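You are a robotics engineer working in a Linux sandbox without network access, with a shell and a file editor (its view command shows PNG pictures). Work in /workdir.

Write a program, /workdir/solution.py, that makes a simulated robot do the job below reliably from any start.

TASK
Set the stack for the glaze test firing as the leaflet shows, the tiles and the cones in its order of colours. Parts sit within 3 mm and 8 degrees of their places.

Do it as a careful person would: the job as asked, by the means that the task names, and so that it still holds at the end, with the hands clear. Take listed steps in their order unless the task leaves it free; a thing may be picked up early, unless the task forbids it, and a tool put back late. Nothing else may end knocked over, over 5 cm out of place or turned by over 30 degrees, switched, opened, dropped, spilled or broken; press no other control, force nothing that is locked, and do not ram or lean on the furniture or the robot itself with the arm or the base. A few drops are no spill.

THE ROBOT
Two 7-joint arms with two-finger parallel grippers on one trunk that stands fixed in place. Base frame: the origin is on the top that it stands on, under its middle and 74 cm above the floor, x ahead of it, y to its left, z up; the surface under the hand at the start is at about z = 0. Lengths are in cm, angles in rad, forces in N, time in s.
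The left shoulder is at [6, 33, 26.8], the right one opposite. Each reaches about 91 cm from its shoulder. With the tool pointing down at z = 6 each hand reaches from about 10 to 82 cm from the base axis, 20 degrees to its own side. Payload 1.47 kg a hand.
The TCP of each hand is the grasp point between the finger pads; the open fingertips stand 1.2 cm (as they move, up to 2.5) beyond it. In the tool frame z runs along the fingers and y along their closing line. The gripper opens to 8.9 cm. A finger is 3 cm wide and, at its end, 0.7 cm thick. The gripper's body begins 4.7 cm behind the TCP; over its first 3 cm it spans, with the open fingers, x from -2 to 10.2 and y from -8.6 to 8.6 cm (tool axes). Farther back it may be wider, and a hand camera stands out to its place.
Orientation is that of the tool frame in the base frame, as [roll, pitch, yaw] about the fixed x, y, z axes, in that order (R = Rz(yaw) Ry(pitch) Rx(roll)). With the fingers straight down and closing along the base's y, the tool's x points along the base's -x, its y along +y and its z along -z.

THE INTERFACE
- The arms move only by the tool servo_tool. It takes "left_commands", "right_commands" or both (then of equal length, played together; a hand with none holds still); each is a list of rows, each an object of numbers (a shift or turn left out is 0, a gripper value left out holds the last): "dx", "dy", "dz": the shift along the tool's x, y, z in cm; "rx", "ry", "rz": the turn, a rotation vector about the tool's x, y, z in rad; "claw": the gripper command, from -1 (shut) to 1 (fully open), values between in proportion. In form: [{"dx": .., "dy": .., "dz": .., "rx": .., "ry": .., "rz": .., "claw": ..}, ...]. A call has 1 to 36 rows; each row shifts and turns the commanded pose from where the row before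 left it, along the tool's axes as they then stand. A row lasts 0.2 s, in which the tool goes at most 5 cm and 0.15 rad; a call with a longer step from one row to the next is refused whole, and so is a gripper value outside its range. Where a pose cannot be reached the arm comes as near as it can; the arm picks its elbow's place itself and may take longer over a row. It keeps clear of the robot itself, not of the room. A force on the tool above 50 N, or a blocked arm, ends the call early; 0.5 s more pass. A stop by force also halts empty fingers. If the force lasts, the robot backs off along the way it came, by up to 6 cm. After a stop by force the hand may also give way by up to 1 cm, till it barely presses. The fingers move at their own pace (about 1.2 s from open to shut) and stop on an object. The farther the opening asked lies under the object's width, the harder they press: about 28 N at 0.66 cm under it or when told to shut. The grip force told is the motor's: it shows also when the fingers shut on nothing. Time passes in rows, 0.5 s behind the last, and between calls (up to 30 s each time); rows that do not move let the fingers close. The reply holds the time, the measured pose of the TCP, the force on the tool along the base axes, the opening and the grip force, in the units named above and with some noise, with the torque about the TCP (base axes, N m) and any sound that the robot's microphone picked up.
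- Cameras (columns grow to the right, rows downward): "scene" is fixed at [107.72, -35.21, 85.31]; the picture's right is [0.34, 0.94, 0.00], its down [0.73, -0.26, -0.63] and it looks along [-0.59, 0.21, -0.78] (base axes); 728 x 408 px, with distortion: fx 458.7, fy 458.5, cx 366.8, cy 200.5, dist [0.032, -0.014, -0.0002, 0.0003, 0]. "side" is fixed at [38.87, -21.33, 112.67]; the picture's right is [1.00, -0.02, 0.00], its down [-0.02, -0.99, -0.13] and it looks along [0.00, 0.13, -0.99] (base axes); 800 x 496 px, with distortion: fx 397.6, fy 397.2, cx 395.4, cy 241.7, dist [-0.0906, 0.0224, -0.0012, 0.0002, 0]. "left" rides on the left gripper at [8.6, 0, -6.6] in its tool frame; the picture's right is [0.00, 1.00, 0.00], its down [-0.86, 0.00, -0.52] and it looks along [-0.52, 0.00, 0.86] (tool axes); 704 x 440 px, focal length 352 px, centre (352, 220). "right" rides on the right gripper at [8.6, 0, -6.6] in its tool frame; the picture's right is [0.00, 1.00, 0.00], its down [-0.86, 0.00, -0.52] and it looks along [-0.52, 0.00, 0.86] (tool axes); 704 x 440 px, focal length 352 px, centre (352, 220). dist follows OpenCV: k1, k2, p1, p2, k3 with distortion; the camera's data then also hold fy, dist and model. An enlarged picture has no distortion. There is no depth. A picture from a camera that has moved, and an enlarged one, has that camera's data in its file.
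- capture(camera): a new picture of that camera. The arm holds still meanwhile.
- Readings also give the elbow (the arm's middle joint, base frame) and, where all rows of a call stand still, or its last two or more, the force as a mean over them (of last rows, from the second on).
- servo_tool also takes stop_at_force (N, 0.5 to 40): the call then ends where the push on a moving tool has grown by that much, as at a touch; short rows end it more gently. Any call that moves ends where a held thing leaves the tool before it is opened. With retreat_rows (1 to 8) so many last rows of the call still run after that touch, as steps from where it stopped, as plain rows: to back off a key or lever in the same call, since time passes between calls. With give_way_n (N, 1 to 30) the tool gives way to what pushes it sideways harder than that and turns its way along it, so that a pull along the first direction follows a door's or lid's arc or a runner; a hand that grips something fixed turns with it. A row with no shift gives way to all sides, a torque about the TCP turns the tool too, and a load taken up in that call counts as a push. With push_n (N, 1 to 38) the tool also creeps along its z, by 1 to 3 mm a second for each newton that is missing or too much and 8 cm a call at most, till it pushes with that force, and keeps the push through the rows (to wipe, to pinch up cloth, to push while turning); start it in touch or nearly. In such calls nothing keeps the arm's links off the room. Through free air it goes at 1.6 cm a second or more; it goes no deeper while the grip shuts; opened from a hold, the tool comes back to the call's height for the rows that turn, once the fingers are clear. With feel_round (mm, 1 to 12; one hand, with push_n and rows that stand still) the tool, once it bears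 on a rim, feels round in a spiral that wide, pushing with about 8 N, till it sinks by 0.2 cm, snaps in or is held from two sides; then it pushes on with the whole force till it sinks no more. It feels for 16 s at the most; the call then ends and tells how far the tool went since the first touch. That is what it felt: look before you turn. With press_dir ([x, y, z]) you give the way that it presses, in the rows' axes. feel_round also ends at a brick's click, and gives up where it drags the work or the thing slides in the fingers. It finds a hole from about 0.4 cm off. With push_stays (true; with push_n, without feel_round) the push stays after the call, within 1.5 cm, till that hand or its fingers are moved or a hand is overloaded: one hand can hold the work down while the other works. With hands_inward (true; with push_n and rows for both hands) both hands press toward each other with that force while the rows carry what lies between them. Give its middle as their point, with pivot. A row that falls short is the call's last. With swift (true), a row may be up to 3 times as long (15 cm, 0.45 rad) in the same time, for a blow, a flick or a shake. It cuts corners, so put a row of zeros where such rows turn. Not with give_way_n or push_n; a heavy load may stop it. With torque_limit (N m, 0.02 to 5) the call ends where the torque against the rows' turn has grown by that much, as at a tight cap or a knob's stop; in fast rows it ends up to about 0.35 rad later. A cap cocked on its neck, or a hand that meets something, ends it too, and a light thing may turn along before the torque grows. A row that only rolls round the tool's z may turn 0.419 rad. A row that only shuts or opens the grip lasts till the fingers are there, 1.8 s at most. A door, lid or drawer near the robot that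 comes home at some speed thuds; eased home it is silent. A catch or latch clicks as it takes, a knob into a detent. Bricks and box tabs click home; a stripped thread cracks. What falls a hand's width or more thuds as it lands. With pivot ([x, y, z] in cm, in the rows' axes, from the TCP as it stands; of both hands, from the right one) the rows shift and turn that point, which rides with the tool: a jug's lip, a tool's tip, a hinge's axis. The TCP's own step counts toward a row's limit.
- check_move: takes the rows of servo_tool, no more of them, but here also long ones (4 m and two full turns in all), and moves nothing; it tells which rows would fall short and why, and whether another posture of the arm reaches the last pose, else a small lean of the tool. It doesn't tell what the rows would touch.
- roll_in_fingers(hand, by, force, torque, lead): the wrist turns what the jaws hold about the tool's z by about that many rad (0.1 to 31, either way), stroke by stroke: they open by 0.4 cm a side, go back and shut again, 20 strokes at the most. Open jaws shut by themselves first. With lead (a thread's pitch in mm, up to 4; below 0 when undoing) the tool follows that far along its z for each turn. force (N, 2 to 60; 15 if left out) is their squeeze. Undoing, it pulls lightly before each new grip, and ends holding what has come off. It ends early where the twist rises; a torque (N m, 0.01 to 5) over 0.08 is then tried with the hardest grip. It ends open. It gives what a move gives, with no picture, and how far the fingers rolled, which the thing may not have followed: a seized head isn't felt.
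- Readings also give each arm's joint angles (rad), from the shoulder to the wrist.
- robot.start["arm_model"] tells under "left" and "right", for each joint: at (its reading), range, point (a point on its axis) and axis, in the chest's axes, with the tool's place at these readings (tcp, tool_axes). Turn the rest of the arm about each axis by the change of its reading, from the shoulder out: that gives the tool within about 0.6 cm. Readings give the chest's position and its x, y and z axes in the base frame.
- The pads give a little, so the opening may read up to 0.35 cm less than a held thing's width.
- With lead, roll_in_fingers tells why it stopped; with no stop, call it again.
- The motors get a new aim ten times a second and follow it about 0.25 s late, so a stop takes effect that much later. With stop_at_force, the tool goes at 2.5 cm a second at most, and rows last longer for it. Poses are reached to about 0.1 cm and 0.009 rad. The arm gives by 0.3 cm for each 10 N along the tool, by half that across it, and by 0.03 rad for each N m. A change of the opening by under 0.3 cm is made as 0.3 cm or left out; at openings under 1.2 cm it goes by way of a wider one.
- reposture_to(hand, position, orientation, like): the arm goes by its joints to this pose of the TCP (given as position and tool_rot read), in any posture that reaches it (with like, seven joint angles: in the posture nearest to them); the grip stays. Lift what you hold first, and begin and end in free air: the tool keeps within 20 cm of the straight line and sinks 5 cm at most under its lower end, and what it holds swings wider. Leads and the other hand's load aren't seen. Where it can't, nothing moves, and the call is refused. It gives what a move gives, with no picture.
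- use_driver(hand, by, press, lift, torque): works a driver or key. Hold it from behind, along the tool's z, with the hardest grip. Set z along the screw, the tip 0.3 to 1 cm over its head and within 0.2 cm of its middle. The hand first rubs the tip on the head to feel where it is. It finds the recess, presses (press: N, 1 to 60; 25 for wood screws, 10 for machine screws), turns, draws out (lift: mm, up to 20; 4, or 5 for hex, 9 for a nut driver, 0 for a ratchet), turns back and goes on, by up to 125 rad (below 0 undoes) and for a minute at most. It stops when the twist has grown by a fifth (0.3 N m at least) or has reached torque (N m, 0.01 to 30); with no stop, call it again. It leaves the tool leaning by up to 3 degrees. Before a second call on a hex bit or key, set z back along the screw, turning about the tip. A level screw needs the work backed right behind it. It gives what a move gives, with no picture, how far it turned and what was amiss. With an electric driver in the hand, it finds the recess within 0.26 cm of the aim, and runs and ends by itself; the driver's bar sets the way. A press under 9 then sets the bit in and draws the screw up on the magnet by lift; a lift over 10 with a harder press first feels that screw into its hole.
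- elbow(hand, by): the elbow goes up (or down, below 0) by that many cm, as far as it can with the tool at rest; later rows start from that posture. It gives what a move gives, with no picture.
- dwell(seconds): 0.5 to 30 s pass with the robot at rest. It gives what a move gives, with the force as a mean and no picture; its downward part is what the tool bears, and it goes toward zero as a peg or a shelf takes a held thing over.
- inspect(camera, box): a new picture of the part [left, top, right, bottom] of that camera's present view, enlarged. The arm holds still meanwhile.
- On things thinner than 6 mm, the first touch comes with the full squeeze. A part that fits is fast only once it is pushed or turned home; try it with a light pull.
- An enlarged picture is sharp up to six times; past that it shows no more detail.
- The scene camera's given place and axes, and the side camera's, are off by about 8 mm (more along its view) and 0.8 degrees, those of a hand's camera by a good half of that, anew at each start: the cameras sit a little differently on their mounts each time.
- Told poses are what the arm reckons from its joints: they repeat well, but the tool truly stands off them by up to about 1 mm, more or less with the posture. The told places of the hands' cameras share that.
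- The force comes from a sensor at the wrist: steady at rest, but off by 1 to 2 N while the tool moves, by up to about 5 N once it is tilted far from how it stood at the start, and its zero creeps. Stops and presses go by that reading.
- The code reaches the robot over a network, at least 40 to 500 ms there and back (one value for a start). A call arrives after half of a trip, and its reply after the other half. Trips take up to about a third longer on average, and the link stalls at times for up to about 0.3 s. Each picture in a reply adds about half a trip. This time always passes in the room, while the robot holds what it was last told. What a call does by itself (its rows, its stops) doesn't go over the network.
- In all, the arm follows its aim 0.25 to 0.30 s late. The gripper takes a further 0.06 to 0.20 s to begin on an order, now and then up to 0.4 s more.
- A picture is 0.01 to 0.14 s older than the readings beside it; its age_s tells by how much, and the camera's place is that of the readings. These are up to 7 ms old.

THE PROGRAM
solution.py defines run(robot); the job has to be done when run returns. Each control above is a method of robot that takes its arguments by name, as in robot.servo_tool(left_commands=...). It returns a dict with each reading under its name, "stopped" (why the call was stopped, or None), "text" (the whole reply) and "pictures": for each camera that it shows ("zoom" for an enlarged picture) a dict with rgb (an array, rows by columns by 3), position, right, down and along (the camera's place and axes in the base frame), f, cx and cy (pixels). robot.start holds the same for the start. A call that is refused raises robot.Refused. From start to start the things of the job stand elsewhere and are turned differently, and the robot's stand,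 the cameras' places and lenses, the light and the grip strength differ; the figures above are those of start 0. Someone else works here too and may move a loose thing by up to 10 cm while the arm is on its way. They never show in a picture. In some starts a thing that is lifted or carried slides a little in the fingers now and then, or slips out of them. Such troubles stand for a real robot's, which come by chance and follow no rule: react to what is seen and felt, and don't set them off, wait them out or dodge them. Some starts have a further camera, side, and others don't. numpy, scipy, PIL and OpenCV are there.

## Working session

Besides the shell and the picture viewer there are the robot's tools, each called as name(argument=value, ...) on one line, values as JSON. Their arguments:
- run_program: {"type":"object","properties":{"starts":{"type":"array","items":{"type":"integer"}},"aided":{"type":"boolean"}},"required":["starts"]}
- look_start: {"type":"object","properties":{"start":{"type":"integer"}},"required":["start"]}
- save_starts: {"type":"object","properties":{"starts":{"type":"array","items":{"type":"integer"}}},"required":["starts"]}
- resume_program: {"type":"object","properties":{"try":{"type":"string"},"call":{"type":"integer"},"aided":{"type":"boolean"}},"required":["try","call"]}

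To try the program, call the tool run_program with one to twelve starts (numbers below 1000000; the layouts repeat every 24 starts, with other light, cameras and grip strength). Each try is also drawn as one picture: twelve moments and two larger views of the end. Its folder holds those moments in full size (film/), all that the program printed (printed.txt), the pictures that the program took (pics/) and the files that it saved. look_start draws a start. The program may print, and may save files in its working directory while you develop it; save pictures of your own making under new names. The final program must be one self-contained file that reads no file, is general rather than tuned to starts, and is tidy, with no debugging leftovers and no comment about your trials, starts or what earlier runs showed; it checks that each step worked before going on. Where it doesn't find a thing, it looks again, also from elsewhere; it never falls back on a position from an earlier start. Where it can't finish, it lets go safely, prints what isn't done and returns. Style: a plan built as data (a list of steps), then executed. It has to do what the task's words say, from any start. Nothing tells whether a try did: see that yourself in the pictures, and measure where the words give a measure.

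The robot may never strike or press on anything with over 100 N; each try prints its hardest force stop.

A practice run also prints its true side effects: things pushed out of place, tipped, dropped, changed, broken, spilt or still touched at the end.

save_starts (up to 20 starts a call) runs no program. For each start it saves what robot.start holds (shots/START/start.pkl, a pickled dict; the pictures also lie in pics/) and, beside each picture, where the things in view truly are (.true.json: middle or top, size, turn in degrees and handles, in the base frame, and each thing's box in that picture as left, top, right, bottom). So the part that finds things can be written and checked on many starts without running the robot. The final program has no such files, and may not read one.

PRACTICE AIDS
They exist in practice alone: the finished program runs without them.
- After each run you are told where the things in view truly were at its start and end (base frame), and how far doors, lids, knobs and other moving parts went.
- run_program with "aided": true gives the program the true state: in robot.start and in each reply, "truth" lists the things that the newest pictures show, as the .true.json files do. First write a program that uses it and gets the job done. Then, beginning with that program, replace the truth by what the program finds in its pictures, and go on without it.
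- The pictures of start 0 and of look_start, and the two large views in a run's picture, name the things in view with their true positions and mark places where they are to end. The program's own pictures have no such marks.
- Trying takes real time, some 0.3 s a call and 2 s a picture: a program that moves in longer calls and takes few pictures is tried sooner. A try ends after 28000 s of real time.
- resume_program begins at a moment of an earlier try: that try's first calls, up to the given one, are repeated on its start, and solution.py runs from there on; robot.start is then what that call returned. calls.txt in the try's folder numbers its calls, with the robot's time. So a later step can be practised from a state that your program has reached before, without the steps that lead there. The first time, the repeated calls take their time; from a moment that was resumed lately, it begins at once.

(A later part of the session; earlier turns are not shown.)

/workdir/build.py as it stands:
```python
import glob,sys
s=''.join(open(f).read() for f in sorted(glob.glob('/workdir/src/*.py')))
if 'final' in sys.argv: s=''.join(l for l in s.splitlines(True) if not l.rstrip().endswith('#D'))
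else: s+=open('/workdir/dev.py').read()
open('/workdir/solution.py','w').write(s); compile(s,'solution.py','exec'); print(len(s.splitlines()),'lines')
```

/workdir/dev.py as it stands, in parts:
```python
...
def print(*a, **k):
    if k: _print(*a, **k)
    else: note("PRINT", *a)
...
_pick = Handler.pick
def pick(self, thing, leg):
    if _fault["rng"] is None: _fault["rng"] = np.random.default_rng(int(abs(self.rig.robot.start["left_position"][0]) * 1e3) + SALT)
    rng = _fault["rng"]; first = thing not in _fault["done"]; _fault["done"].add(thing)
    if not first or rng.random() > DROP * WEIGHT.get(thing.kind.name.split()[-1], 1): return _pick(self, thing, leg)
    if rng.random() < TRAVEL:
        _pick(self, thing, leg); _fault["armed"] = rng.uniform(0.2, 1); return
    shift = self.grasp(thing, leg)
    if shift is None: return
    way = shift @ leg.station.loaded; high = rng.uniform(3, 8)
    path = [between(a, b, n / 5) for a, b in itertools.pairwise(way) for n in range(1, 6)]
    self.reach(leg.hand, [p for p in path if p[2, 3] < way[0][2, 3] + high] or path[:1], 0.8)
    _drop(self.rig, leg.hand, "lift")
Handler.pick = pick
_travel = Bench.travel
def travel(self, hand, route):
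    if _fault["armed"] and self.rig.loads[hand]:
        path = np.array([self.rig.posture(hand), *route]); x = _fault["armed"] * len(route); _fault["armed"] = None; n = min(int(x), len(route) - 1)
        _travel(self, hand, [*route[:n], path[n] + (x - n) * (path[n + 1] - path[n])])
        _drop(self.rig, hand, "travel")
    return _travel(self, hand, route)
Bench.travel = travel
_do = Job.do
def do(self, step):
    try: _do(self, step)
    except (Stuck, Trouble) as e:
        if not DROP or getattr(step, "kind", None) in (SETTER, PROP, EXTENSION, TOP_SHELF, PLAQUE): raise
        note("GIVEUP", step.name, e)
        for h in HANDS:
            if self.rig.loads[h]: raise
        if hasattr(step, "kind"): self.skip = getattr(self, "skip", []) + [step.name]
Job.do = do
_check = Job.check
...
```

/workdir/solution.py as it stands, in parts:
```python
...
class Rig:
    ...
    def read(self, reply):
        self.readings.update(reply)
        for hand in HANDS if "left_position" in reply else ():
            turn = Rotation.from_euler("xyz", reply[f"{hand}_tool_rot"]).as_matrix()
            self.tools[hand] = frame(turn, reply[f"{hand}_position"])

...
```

run_program(starts=[8,25,26,28,29,30,31,37,38,39], aided=true)

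```text
start 8: the program ran to its end; ended at 2 s after 2 calls; force stops 0; side effects: none; picture: runs/020_start8/film.png
truly, at the start (base frame, cm): marked bottom shelf middle [57.1, -3.7, 0.8], turned 74.0 degrees; spigot prop middle [40.6, -19.4, 3.0], turned 19.0 degrees; prop extension middle [36.0, 0.6, 1.4], turned -72.0 degrees; spigot prop middle [25.5, 2.1, 3.0], turned -98.0 degrees; prop extension middle [31.7, 9.1, 1.4], turned -30.0 degrees; spigot prop middle [35.1, 21.4, 3.0], turned -87.0 degrees; prop extension middle [28.9, -21.2, 1.4], turned -28.0 degrees; slotted tile setter middle [29.8, -7.5, 1.0], turned 25.0 degrees; blue trial tile middle [32.7, 15.2, 3.6], turned 2.0 degrees; green trial tile middle [38.5, 15.4, 3.6], turned 2.0 degrees; red trial tile middle [26.9, 15.1, 3.6], turned 2.0 degrees; thin top shelf middle [85.2, 5.2, 3.3], turned 4.0 degrees; cone plaque middle [73.9, -22.3, 0.8], turned -104.0 degrees; yellow witness cone middle [76.2, 17.0, 3.0], turned -77.0 degrees; pink witness cone middle [93.7, -26.1, 3.0], turned 169.0 degrees; grey witness cone middle [85.7, -22.8, 3.0], turned 89.0 degrees
truly, at the end (base frame, cm): marked bottom shelf middle [57.1, -3.7, 0.8], turned 74.0 degrees; spigot prop middle [40.6, -19.4, 3.0], turned 19.0 degrees; prop extension middle [36.0, 0.6, 1.4], turned -72.0 degrees; spigot prop middle [25.5, 2.1, 3.0], turned -98.0 degrees; prop extension middle [31.7, 9.1, 1.4], turned -30.0 degrees; spigot prop middle [35.1, 21.4, 3.0], turned -87.0 degrees; prop extension middle [28.9, -21.2, 1.4], turned -28.0 degrees; slotted tile setter middle [29.8, -7.5, 1.0], turned 25.0 degrees; blue trial tile middle [32.7, 15.2, 3.6], turned 2.0 degrees; green trial tile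 middle [38.5, 15.4, 3.6], turned 2.0 degrees; red trial tile middle [26.9, 15.1, 3.6], turned 2.0 degrees; thin top shelf middle [85.2, 5.2, 3.3], turned 4.0 degrees; cone plaque middle [73.9, -22.3, 0.8], turned -104.0 degrees; yellow witness cone middle [76.2, 17.0, 3.0], turned -77.0 degrees; pink witness cone middle [93.7, -26.1, 3.0], turned 169.0 degrees; grey witness cone middle [85.7, -22.8, 3.0], turned 89.0 degrees
TypeError: pick() missing 1 required positional argument: 'leg'
sim 2 real 4 cpu 1 calls 2

start 25: the program ran to its end; ended at 3 s after 2 calls; force stops 0; side effects: none; picture: runs/020_start25/film.png
truly, at the start (base frame, cm): marked bottom shelf middle [33.0, 1.2, 0.8], turned -97.0 degrees; spigot prop middle [15.3, 20.2, 3.0], turned -176.0 degrees; spigot prop middle [54.9, 33.6, 3.0], turned -92.0 degrees; prop extension middle [18.8, 3.7, 1.4], turned 166.0 degrees; spigot prop middle [29.1, 17.9, 3.0], turned 103.0 degrees; prop extension middle [22.7, 19.4, 1.4], turned 139.0 degrees; slotted tile setter middle [35.6, 41.4, 1.0], turned 18.0 degrees; blue trial tile middle [44.4, 24.2, 3.6], turned -88.0 degrees; green trial tile middle [44.6, 18.4, 3.6], turned -88.0 degrees; red trial tile middle [44.2, 30.0, 3.6], turned -88.0 degrees; thin top shelf middle [39.2, -28.0, 3.3], turned -91.0 degrees; cone plaque middle [14.2, -17.1, 0.8], turned -138.0 degrees; yellow witness cone middle [37.6, -45.2, 3.0], turned 66.0 degrees; pink witness cone middle [22.6, -23.7, 3.0], turned -78.0 degrees; grey witness cone middle [17.3, -34.5, 3.0], turned 94.0 degrees; trial cup middle [25.2, 27.3, 2.7], turned 119.0 degrees
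truly, at the end (base frame, cm): marked bottom shelf middle [33.0, 1.2, 0.8], turned -97.0 degrees; spigot prop middle [15.3, 20.2, 3.0], turned -176.0 degrees; spigot prop middle [54.9, 33.6, 3.0], turned -92.0 degrees; prop extension middle [18.8, 3.7, 1.4], turned 166.0 degrees; spigot prop middle [29.1, 17.9, 3.0], turned 103.0 degrees; prop extension middle [22.7, 19.4, 1.4], turned 139.0 degrees; slotted tile setter middle [35.6, 41.4, 1.0], turned 18.0 degrees; blue trial tile middle [44.4, 24.2, 3.6], turned -88.0 degrees; green trial tile middle [44.6, 18.4, 3.6], turned -88.0 degrees; red trial tile middle [44.2, 30.0, 3.6], turned -88.0 degrees; thin top shelf middle [39.2, -28.0, 3.3], turned -91.0 degrees; cone plaque middle [14.2, -17.1, 0.8], turned -138.0 degrees; yellow witness cone middle [37.6, -45.2, 3.0], turned 66.0 degrees; pink witness cone middle [22.6, -23.7, 3.0], turned -78.0 degrees; grey witness cone middle [17.3, -34.5, 3.0], turned 94.0 degrees; trial cup middle [25.2, 27.3, 2.7], turned 119.0 degrees
TypeError: pick() missing 1 required positional argument: 'leg'
sim 3 real 5 cpu 1 calls 2

start 26: the program ran to its end; ended at 2 s after 2 calls; force stops 0; side effects: none; picture: runs/020_start26/film.png
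truly, at the start (base frame, cm): marked bottom shelf middle [26.9, 2.2, 0.8], turned -6.0 degrees; spigot prop middle [13.6, 22.5, 3.0], turned -160.0 degrees; prop extension middle [43.6, -4.2, 1.4], turned 50.0 degrees; spigot prop middle [53.4, 39.5, 3.0], turned -112.0 degrees; prop extension middle [13.7, 42.6, 1.4], turned -83.0 degrees; spigot prop middle [35.2, 36.0, 3.0], turned 149.0 degrees; prop extension middle [9.1, 12.8, 1.4], turned 74.0 degrees; slotted tile setter middle [35.1, 23.1, 1.0], turned -87.0 degrees; blue trial tile middle [43.5, 21.4, 3.6], turned -88.0 degrees; green trial tile middle [43.7, 15.6, 3.6], turned -88.0 degrees; red trial tile middle [43.3, 27.2, 3.6], turned -88.0 degrees; thin top shelf middle [37.0, -27.3, 3.3], turned -94.0 degrees; cone plaque middle [20.9, -15.0, 0.8], turned -47.0 degrees; yellow witness cone middle [6.6, -21.8, 3.0], turned -157.0 degrees; pink witness cone middle [29.9, -44.4, 3.0], turned -29.0 degrees; grey witness cone middle [17.0, -35.6, 3.0], turned 90.0 degrees
truly, at the end (base frame, cm): marked bottom shelf middle [26.9, 2.2, 0.8], turned -6.0 degrees; spigot prop middle [13.6, 22.5, 3.0], turned -160.0 degrees; prop extension middle [43.6, -4.2, 1.4], turned 50.0 degrees; spigot prop middle [53.4, 39.5, 3.0], turned -112.0 degrees; prop extension middle [13.7, 42.6, 1.4], turned -83.0 degrees; spigot prop middle [35.2, 36.0, 3.0], turned 149.0 degrees; prop extension middle [9.1, 12.8, 1.4], turned 74.0 degrees; slotted tile setter middle [35.1, 23.1, 1.0], turned -87.0 degrees; blue trial tile middle [43.5, 21.4, 3.6], turned -88.0 degrees; green trial tile middle [43.7, 15.6, 3.6], turned -88.0 degrees; red trial tile middle [43.3, 27.2, 3.6], turned -88.0 degrees; thin top shelf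 middle [37.0, -27.3, 3.3], turned -94.0 degrees; cone plaque middle [20.9, -15.0, 0.8], turned -47.0 degrees; yellow witness cone middle [6.6, -21.8, 3.0], turned -157.0 degrees; pink witness cone middle [29.9, -44.4, 3.0], turned -29.0 degrees; grey witness cone middle [17.0, -35.6, 3.0], turned 90.0 degrees
TypeError: pick() missing 1 required positional argument: 'leg'
sim 2 real 3 cpu 1 calls 2

start 28: the program ran to its end; ended at 2 s after 2 calls; force stops 0; side effects: none; picture: runs/020_start28/film.png
truly, at the start (base frame, cm): marked bottom shelf middle [29.7, -18.4, 0.8], turned -92.0 degrees; spigot prop middle [15.1, -13.9, 3.0], turned 110.0 degrees; prop extension middle [43.1, -29.4, 1.4], turned 49.0 degrees; spigot prop middle [9.6, -6.5, 3.0], turned -91.0 degrees; prop extension middle [43.7, 23.1, 1.4], turned -54.0 degrees; spigot prop middle [58.7, 9.3, 3.0], turned 84.0 degrees; prop extension middle [36.9, 21.1, 1.4], turned 165.0 degrees; slotted tile setter middle [31.2, 5.6, 1.0], turned -129.0 degrees; blue trial tile middle [44.7, 9.4, 3.6], turned -96.0 degrees; green trial tile middle [44.2, 3.7, 3.6], turned -96.0 degrees; red trial tile middle [45.3, 15.2, 3.6], turned -96.0 degrees; thin top shelf middle [37.4, -46.1, 3.3], turned -102.0 degrees; cone plaque middle [20.3, -38.4, 0.8], turned -53.0 degrees; yellow witness cone middle [35.9, -62.5, 3.0], turned -22.0 degrees; pink witness cone middle [10.3, -18.8, 3.0], turned 50.0 degrees; grey witness cone middle [10.7, -58.2, 3.0], turned 150.0 degrees
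truly, at the end (base frame, cm): marked bottom shelf middle [29.7, -18.4, 0.8], turned -92.0 degrees; spigot prop middle [15.1, -13.9, 3.0], turned 110.0 degrees; prop extension middle [43.1, -29.4, 1.4], turned 49.0 degrees; spigot prop middle [9.6, -6.5, 3.0], turned -91.0 degrees; prop extension middle [43.7, 23.1, 1.4], turned -54.0 degrees; spigot prop middle [58.7, 9.3, 3.0], turned 84.0 degrees; prop extension middle [36.9, 21.1, 1.4], turned 165.0 degrees; slotted tile setter middle [31.2, 5.6, 1.0], turned -129.0 degrees; blue trial tile middle [44.7, 9.4, 3.6], turned -96.0 degrees; green trial tile middle [44.2, 3.7, 3.6], turned -96.0 degrees; red trial tile middle [45.3, 15.2, 3.6], turned -96.0 degrees; thin top shelf middle [37.4, -46.1, 3.3], turned -102.0 degrees; cone plaque middle [20.3, -38.4, 0.8], turned -53.0 degrees; yellow witness cone middle [35.9, -62.5, 3.0], turned -22.0 degrees; pink witness cone middle [10.3, -18.8, 3.0], turned 50.0 degrees; grey witness cone middle [10.7, -58.2, 3.0], turned 150.0 degrees
TypeError: pick() missing 1 required positional argument: 'leg'
sim 2 real 2 cpu 1 calls 2

start 29: the program ran to its end; ended at 0 s after 0 calls; force stops 0; side effects: none; picture: runs/020_start29/film.png
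truly, at the start (base frame, cm): marked bottom shelf middle [31.1, 0.7, 0.8], turned -89.0 degrees; spigot prop middle [11.8, 23.0, 3.0], turned 37.0 degrees; prop extension middle [5.8, -7.7, 1.4], turned -150.0 degrees; spigot prop middle [36.1, 42.8, 3.0], turned -74.0 degrees; prop extension middle [25.6, 30.5, 1.4], turned -38.0 degrees; spigot prop middle [20.9, 40.8, 3.0], turned -154.0 degrees; prop extension middle [61.6, 26.1, 1.4], turned 149.0 degrees; slotted tile setter middle [30.5, 18.7, 1.0], turned 167.0 degrees; blue trial tile middle [43.4, 26.1, 3.6], turned -95.0 degrees; green trial tile middle [42.9, 20.3, 3.6], turned -95.0 degrees; red trial tile middle [44.0, 31.9, 3.6], turned -95.0 degrees; thin top shelf middle [39.1, -29.0, 3.3], turned -88.0 degrees; cone plaque middle [22.2, -20.4, 0.8], turned 101.0 degrees; yellow witness cone middle [15.4, -13.8, 3.0], turned 115.0 degrees; pink witness cone middle [43.6, -15.8, 3.0], turned 150.0 degrees; grey witness cone middle [20.9, -48.6, 3.0], turned 52.0 degrees
truly, at the end (base frame, cm): marked bottom shelf middle [31.1, 0.7, 0.8], turned -89.0 degrees; spigot prop middle [11.8, 23.0, 3.0], turned 37.0 degrees; prop extension middle [5.8, -7.7, 1.4], turned -150.0 degrees; spigot prop middle [36.1, 42.8, 3.0], turned -74.0 degrees; prop extension middle [25.6, 30.5, 1.4], turned -38.0 degrees; spigot prop middle [20.9, 40.8, 3.0], turned -154.0 degrees; prop extension middle [61.6, 26.1, 1.4], turned 149.0 degrees; slotted tile setter middle [30.5, 18.7, 1.0], turned 167.0 degrees; blue trial tile middle [43.4, 26.1, 3.6], turned -95.0 degrees; green trial tile middle [42.9, 20.3, 3.6], turned -95.0 degrees; red trial tile middle [44.0, 31.9, 3.6], turned -95.0 degrees; thin top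 shelf middle [39.1, -29.0, 3.3], turned -88.0 degrees; cone plaque middle [22.2, -20.4, 0.8], turned 101.0 degrees; yellow witness cone middle [15.4, -13.8, 3.0], turned 115.0 degrees; pink witness cone middle [43.6, -15.8, 3.0], turned 150.0 degrees; grey witness cone middle [20.9, -48.6, 3.0], turned 52.0 degrees
TypeError: pick() missing 1 required positional argument: 'leg'
sim 0 real 0 cpu 1 calls 0

start 30: the program ran to its end; ended at 2 s after 2 calls; force stops 0; side effects: none; picture: runs/020_start30/film.png
truly, at the start (base frame, cm): marked bottom shelf middle [32.1, -0.6, 0.8], turned -89.0 degrees; spigot prop middle [45.2, 7.0, 3.0], turned -172.0 degrees; prop extension middle [33.5, 37.2, 1.4], turned -53.0 degrees; spigot prop middle [55.8, 23.8, 3.0], turned -97.0 degrees; prop extension middle [6.5, 23.4, 1.4], turned 137.0 degrees; spigot prop middle [12.4, 4.3, 3.0], turned 55.0 degrees; prop extension middle [20.2, 32.4, 1.4], turned 177.0 degrees; slotted tile setter middle [27.9, 25.8, 1.0], turned -85.0 degrees; blue trial tile middle [43.9, 24.1, 3.6], turned -89.0 degrees; green trial tile middle [44.0, 18.3, 3.6], turned -89.0 degrees; red trial tile middle [43.8, 29.9, 3.6], turned -89.0 degrees; thin top shelf middle [36.1, -29.6, 3.3], turned -93.0 degrees; cone plaque middle [21.1, -20.6, 0.8], turned -118.0 degrees; yellow witness cone middle [12.1, -3.3, 3.0], turned 176.0 degrees; pink witness cone middle [18.3, 3.3, 3.0], turned 135.0 degrees; grey witness cone middle [33.3, -48.3, 3.0], turned 111.0 degrees
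truly, at the end (base frame, cm): marked bottom shelf middle [32.1, -0.6, 0.8], turned -89.0 degrees; spigot prop middle [45.2, 7.0, 3.0], turned -172.0 degrees; prop extension middle [33.5, 37.2, 1.4], turned -53.0 degrees; spigot prop middle [55.8, 23.8, 3.0], turned -97.0 degrees; prop extension middle [6.5, 23.4, 1.4], turned 137.0 degrees; spigot prop middle [12.4, 4.3, 3.0], turned 55.0 degrees; prop extension middle [20.2, 32.4, 1.4], turned 177.0 degrees; slotted tile setter middle [27.9, 25.8, 1.0], turned -85.0 degrees; blue trial tile middle [43.9, 24.1, 3.6], turned -89.0 degrees; green trial tile middle [44.0, 18.3, 3.6], turned -89.0 degrees; red trial tile middle [43.8, 29.9, 3.6], turned -89.0 degrees; thin top shelf middle [36.1, -29.6, 3.3], turned -93.0 degrees; cone plaque middle [21.1, -20.6, 0.8], turned -118.0 degrees; yellow witness cone middle [12.1, -3.3, 3.0], turned 176.0 degrees; pink witness cone middle [18.3, 3.3, 3.0], turned 135.0 degrees; grey witness cone middle [33.3, -48.3, 3.0], turned 111.0 degrees
TypeError: pick() missing 1 required positional argument: 'leg'
sim 2 real 2 cpu 1 calls 2

start 31: the program ran to its end; ended at 1 s after 1 calls; force stops 0; side effects: none; picture: runs/020_start31/film.png
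truly, at the start (base frame, cm): marked bottom shelf middle [24.3, 9.4, 0.8], turned 1.0 degrees; spigot prop middle [25.6, 24.6, 3.0], turned 12.0 degrees; prop extension middle [48.8, -3.2, 1.4], turned 90.0 degrees; spigot prop middle [48.8, 49.8, 3.0], turned 111.0 degrees; prop extension middle [24.7, 47.9, 1.4], turned -177.0 degrees; spigot prop middle [25.9, 34.7, 3.0], turned 89.0 degrees; prop extension middle [7.7, 22.4, 1.4], turned -35.0 degrees; slotted tile setter middle [36.5, 36.2, 1.0], turned 86.0 degrees; blue trial tile middle [44.4, 23.3, 3.6], turned -90.0 degrees; green trial tile middle [44.5, 17.5, 3.6], turned -90.0 degrees; red trial tile middle [44.4, 29.1, 3.6], turned -90.0 degrees; thin top shelf middle [38.7, -23.7, 3.3], turned -93.0 degrees; cone plaque middle [31.0, -42.5, 0.8], turned -87.0 degrees; yellow witness cone middle [31.8, -5.3, 3.0], turned 88.0 degrees; pink witness cone middle [27.4, -10.1, 3.0], turned 167.0 degrees; grey witness cone middle [7.4, -5.9, 3.0], turned -79.0 degrees
truly, at the end (base frame, cm): marked bottom shelf middle [24.3, 9.4, 0.8], turned 1.0 degrees; spigot prop middle [25.6, 24.6, 3.0], turned 12.0 degrees; prop extension middle [48.8, -3.2, 1.4], turned 90.0 degrees; spigot prop middle [48.8, 49.8, 3.0], turned 111.0 degrees; prop extension middle [24.7, 47.9, 1.4], turned -177.0 degrees; spigot prop middle [25.9, 34.7, 3.0], turned 89.0 degrees; prop extension middle [7.7, 22.4, 1.4], turned -35.0 degrees; slotted tile setter middle [36.5, 36.2, 1.0], turned 86.0 degrees; blue trial tile middle [44.4, 23.3, 3.6], turned -90.0 degrees; green trial tile middle [44.5, 17.5, 3.6], turned -90.0 degrees; red trial tile middle [44.4, 29.1, 3.6], turned -90.0 degrees; thin top shelf middle [38.7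, -23.7, 3.3], turned -93.0 degrees; cone plaque middle [31.0, -42.5, 0.8], turned -87.0 degrees; yellow witness cone middle [31.8, -5.3, 3.0], turned 88.0 degrees; pink witness cone middle [27.4, -10.1, 3.0], turned 167.0 degrees; grey witness cone middle [7.4, -5.9, 3.0], turned -79.0 degrees
TypeError: pick() missing 1 required positional argument: 'leg'
sim 1 real 3 cpu 1 calls 1

start 37: the program ran to its end; ended at 2 s after 2 calls; force stops 0; side effects: none; picture: runs/020_start37/film.png
truly, at the start (base frame, cm): marked bottom shelf middle [45.9, 3.8, 0.8], turned 90.0 degrees; spigot prop middle [55.7, -18.6, 3.0], turned 21.0 degrees; prop extension middle [21.3, 6.0, 1.4], turned 44.0 degrees; spigot prop middle [29.9, -18.1, 3.0], turned -158.0 degrees; prop extension middle [3.8, -7.6, 1.4], turned -103.0 degrees; spigot prop middle [13.1, -10.6, 3.0], turned 24.0 degrees; prop extension middle [19.9, -4.0, 1.4], turned -162.0 degrees; slotted tile setter middle [30.0, 11.7, 1.0], turned 77.0 degrees; blue trial tile middle [15.1, 16.3, 3.6], turned 0.0 degrees; green trial tile middle [20.9, 16.3, 3.6], turned 0.0 degrees; red trial tile middle [9.3, 16.3, 3.6], turned 0.0 degrees; thin top shelf middle [68.0, 5.7, 3.3], turned -6.0 degrees; cone plaque middle [42.2, -14.0, 0.8], turned 9.0 degrees; yellow witness cone middle [66.4, -25.2, 3.0], turned 68.0 degrees; pink witness cone middle [63.3, -19.9, 3.0], turned 81.0 degrees; grey witness cone middle [84.0, 3.5, 3.0], turned 14.0 degrees
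truly, at the end (base frame, cm): marked bottom shelf middle [45.9, 3.8, 0.8], turned 90.0 degrees; spigot prop middle [55.7, -18.6, 3.0], turned 21.0 degrees; prop extension middle [21.3, 6.0, 1.4], turned 44.0 degrees; spigot prop middle [29.9, -18.1, 3.0], turned -158.0 degrees; prop extension middle [3.8, -7.6, 1.4], turned -103.0 degrees; spigot prop middle [13.1, -10.6, 3.0], turned 24.0 degrees; prop extension middle [19.9, -4.0, 1.4], turned -162.0 degrees; slotted tile setter middle [30.0, 11.7, 1.0], turned 77.0 degrees; blue trial tile middle [15.1, 16.3, 3.6], turned 0.0 degrees; green trial tile middle [20.9, 16.3, 3.6], turned 0.0 degrees; red trial tile middle [9.3, 16.3, 3.6], turned 0.0 degrees; thin top shelf middle [68.0, 5.7, 3.3], turned -6.0 degrees; cone plaque middle [42.2, -14.0, 0.8], turned 9.0 degrees; yellow witness cone middle [66.4, -25.2, 3.0], turned 68.0 degrees; pink witness cone middle [63.3, -19.9, 3.0], turned 81.0 degrees; grey witness cone middle [84.0, 3.5, 3.0], turned 14.0 degrees
TypeError: pick() missing 1 required positional argument: 'leg'
sim 2 real 3 cpu 1 calls 2

start 38: the program ran to its end; ended at 1 s after 1 calls; force stops 0; side effects: none; picture: runs/020_start38/film.png
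truly, at the start (base frame, cm): marked bottom shelf middle [57.7, -7.7, 0.8], turned -77.0 degrees; spigot prop middle [41.4, -11.3, 3.0], turned 109.0 degrees; prop extension middle [51.5, 15.6, 1.4], turned -152.0 degrees; spigot prop middle [30.1, 6.2, 3.0], turned 90.0 degrees; prop extension middle [35.2, 22.1, 1.4], turned -67.0 degrees; spigot prop middle [21.3, -9.7, 3.0], turned -119.0 degrees; prop extension middle [26.9, -0.6, 1.4], turned 74.0 degrees; slotted tile setter middle [19.7, 22.7, 1.0], turned 106.0 degrees; blue trial tile middle [35.5, 14.5, 3.6], turned 0.0 degrees; green trial tile middle [41.3, 14.5, 3.6], turned 0.0 degrees; red trial tile middle [29.7, 14.5, 3.6], turned 0.0 degrees; thin top shelf middle [88.9, 7.9, 3.3], turned -5.0 degrees; cone plaque middle [61.3, 16.0, 0.8], turned 143.0 degrees; yellow witness cone middle [86.1, -19.4, 3.0], turned 56.0 degrees; pink witness cone middle [71.3, -21.2, 3.0], turned -90.0 degrees; grey witness cone middle [72.3, 5.4, 3.0], turned -118.0 degrees
truly, at the end (base frame, cm): marked bottom shelf middle [57.7, -7.7, 0.8], turned -77.0 degrees; spigot prop middle [41.4, -11.3, 3.0], turned 109.0 degrees; prop extension middle [51.5, 15.6, 1.4], turned -152.0 degrees; spigot prop middle [30.1, 6.2, 3.0], turned 90.0 degrees; prop extension middle [35.2, 22.1, 1.4], turned -67.0 degrees; spigot prop middle [21.3, -9.7, 3.0], turned -119.0 degrees; prop extension middle [26.9, -0.6, 1.4], turned 74.0 degrees; slotted tile setter middle [19.7, 22.7, 1.0], turned 106.0 degrees; blue trial tile middle [35.5, 14.5, 3.6], turned 0.0 degrees; green trial tile middle [41.3, 14.5, 3.6], turned 0.0 degrees; red trial tile middle [29.7, 14.5, 3.6], turned 0.0 degrees; thin top shelf middle [88.9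, 7.9, 3.3], turned -5.0 degrees; cone plaque middle [61.3, 16.0, 0.8], turned 143.0 degrees; yellow witness cone middle [86.1, -19.4, 3.0], turned 56.0 degrees; pink witness cone middle [71.3, -21.2, 3.0], turned -90.0 degrees; grey witness cone middle [72.3, 5.4, 3.0], turned -118.0 degrees
TypeError: pick() missing 1 required positional argument: 'leg'
sim 1 real 1 cpu 2 calls 1

start 39: the program ran to its end; ended at 1 s after 1 calls; force stops 0; side effects: none; picture: runs/020_start39/film.png
truly, at the start (base frame, cm): marked bottom shelf middle [33.8, 1.4, 0.8], turned 178.0 degrees; spigot prop middle [24.1, 16.0, 3.0], turned 129.0 degrees; prop extension middle [32.9, 48.7, 1.4], turned -155.0 degrees; spigot prop middle [30.7, 29.8, 3.0], turned 96.0 degrees; prop extension middle [15.5, 9.1, 1.4], turned -113.0 degrees; spigot prop middle [23.8, 30.9, 3.0], turned 85.0 degrees; prop extension middle [56.0, 19.7, 1.4], turned -158.0 degrees; slotted tile setter middle [37.6, 25.9, 1.0], turned -84.0 degrees; blue trial tile middle [45.7, 22.4, 3.6], turned -95.0 degrees; green trial tile middle [45.3, 16.6, 3.6], turned -95.0 degrees; red trial tile middle [46.2, 28.1, 3.6], turned -95.0 degrees; thin top shelf middle [35.3, -22.5, 3.3], turned -93.0 degrees; cone plaque middle [5.9, -14.3, 0.8], turned 128.0 degrees; yellow witness cone middle [16.1, -39.1, 3.0], turned 69.0 degrees; pink witness cone middle [18.1, -24.5, 3.0], turned -123.0 degrees; grey witness cone middle [24.4, -46.4, 3.0], turned -92.0 degrees
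truly, at the end (base frame, cm): marked bottom shelf middle [33.8, 1.4, 0.8], turned 178.0 degrees; spigot prop middle [24.1, 16.0, 3.0], turned 129.0 degrees; prop extension middle [32.9, 48.7, 1.4], turned -155.0 degrees; spigot prop middle [30.7, 29.8, 3.0], turned 96.0 degrees; prop extension middle [15.5, 9.1, 1.4], turned -113.0 degrees; spigot prop middle [23.8, 30.9, 3.0], turned 85.0 degrees; prop extension middle [56.0, 19.7, 1.4], turned -158.0 degrees; slotted tile setter middle [37.6, 25.9, 1.0], turned -84.0 degrees; blue trial tile middle [45.7, 22.4, 3.6], turned -95.0 degrees; green trial tile middle [45.3, 16.6, 3.6], turned -95.0 degrees; red trial tile middle [46.2, 28.1, 3.6], turned -95.0 degrees; thin top shelf middle [35.3, -22.5, 3.3], turned -93.0 degrees; cone plaque middle [5.9, -14.3, 0.8], turned 128.0 degrees; yellow witness cone middle [16.1, -39.1, 3.0], turned 69.0 degrees; pink witness cone middle [18.1, -24.5, 3.0], turned -123.0 degrees; grey witness cone middle [24.4, -46.4, 3.0], turned -92.0 degrees
TypeError: pick() missing 1 required positional argument: 'leg'
sim 1 real 1 cpu 1 calls 1
```

```bash
cd /workdir && sed -i 's/^def pick(self, thing, leg):/def _pick2(self, thing, leg):/; s/^Handler.pick = pick/Handler.pick = _pick2/; s/^def travel(self, hand, route):/def _travel2(self, hand, route):/; s/^Bench.travel = travel/Bench.travel = _travel2/; s/^def do(self, step):/def _do2(self, step):/; s/^Job.do = do/Job.do = _do2/' dev.py && python build.py && python - <<'E'
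import ast,collections
t=ast.parse(open('/workdir/solution.py').read())
names=[n.name for n in t.body if isinstance(n,(ast.FunctionDef,ast.ClassDef))]+[x.id for n in t.body if isinstance(n,ast.Assign) for tg in n.targets for x in ast.walk(tg) if isinstance(x,ast.Name) and isinstance(x.ctx,ast.Store)]
print([n for n,c in collections.Counter(names).items() if c>1])
E
python -m pyflakes solution.py 2>&1 | head
```

```text
2644 lines
['run']
python3.13: No module named pyflakes
```

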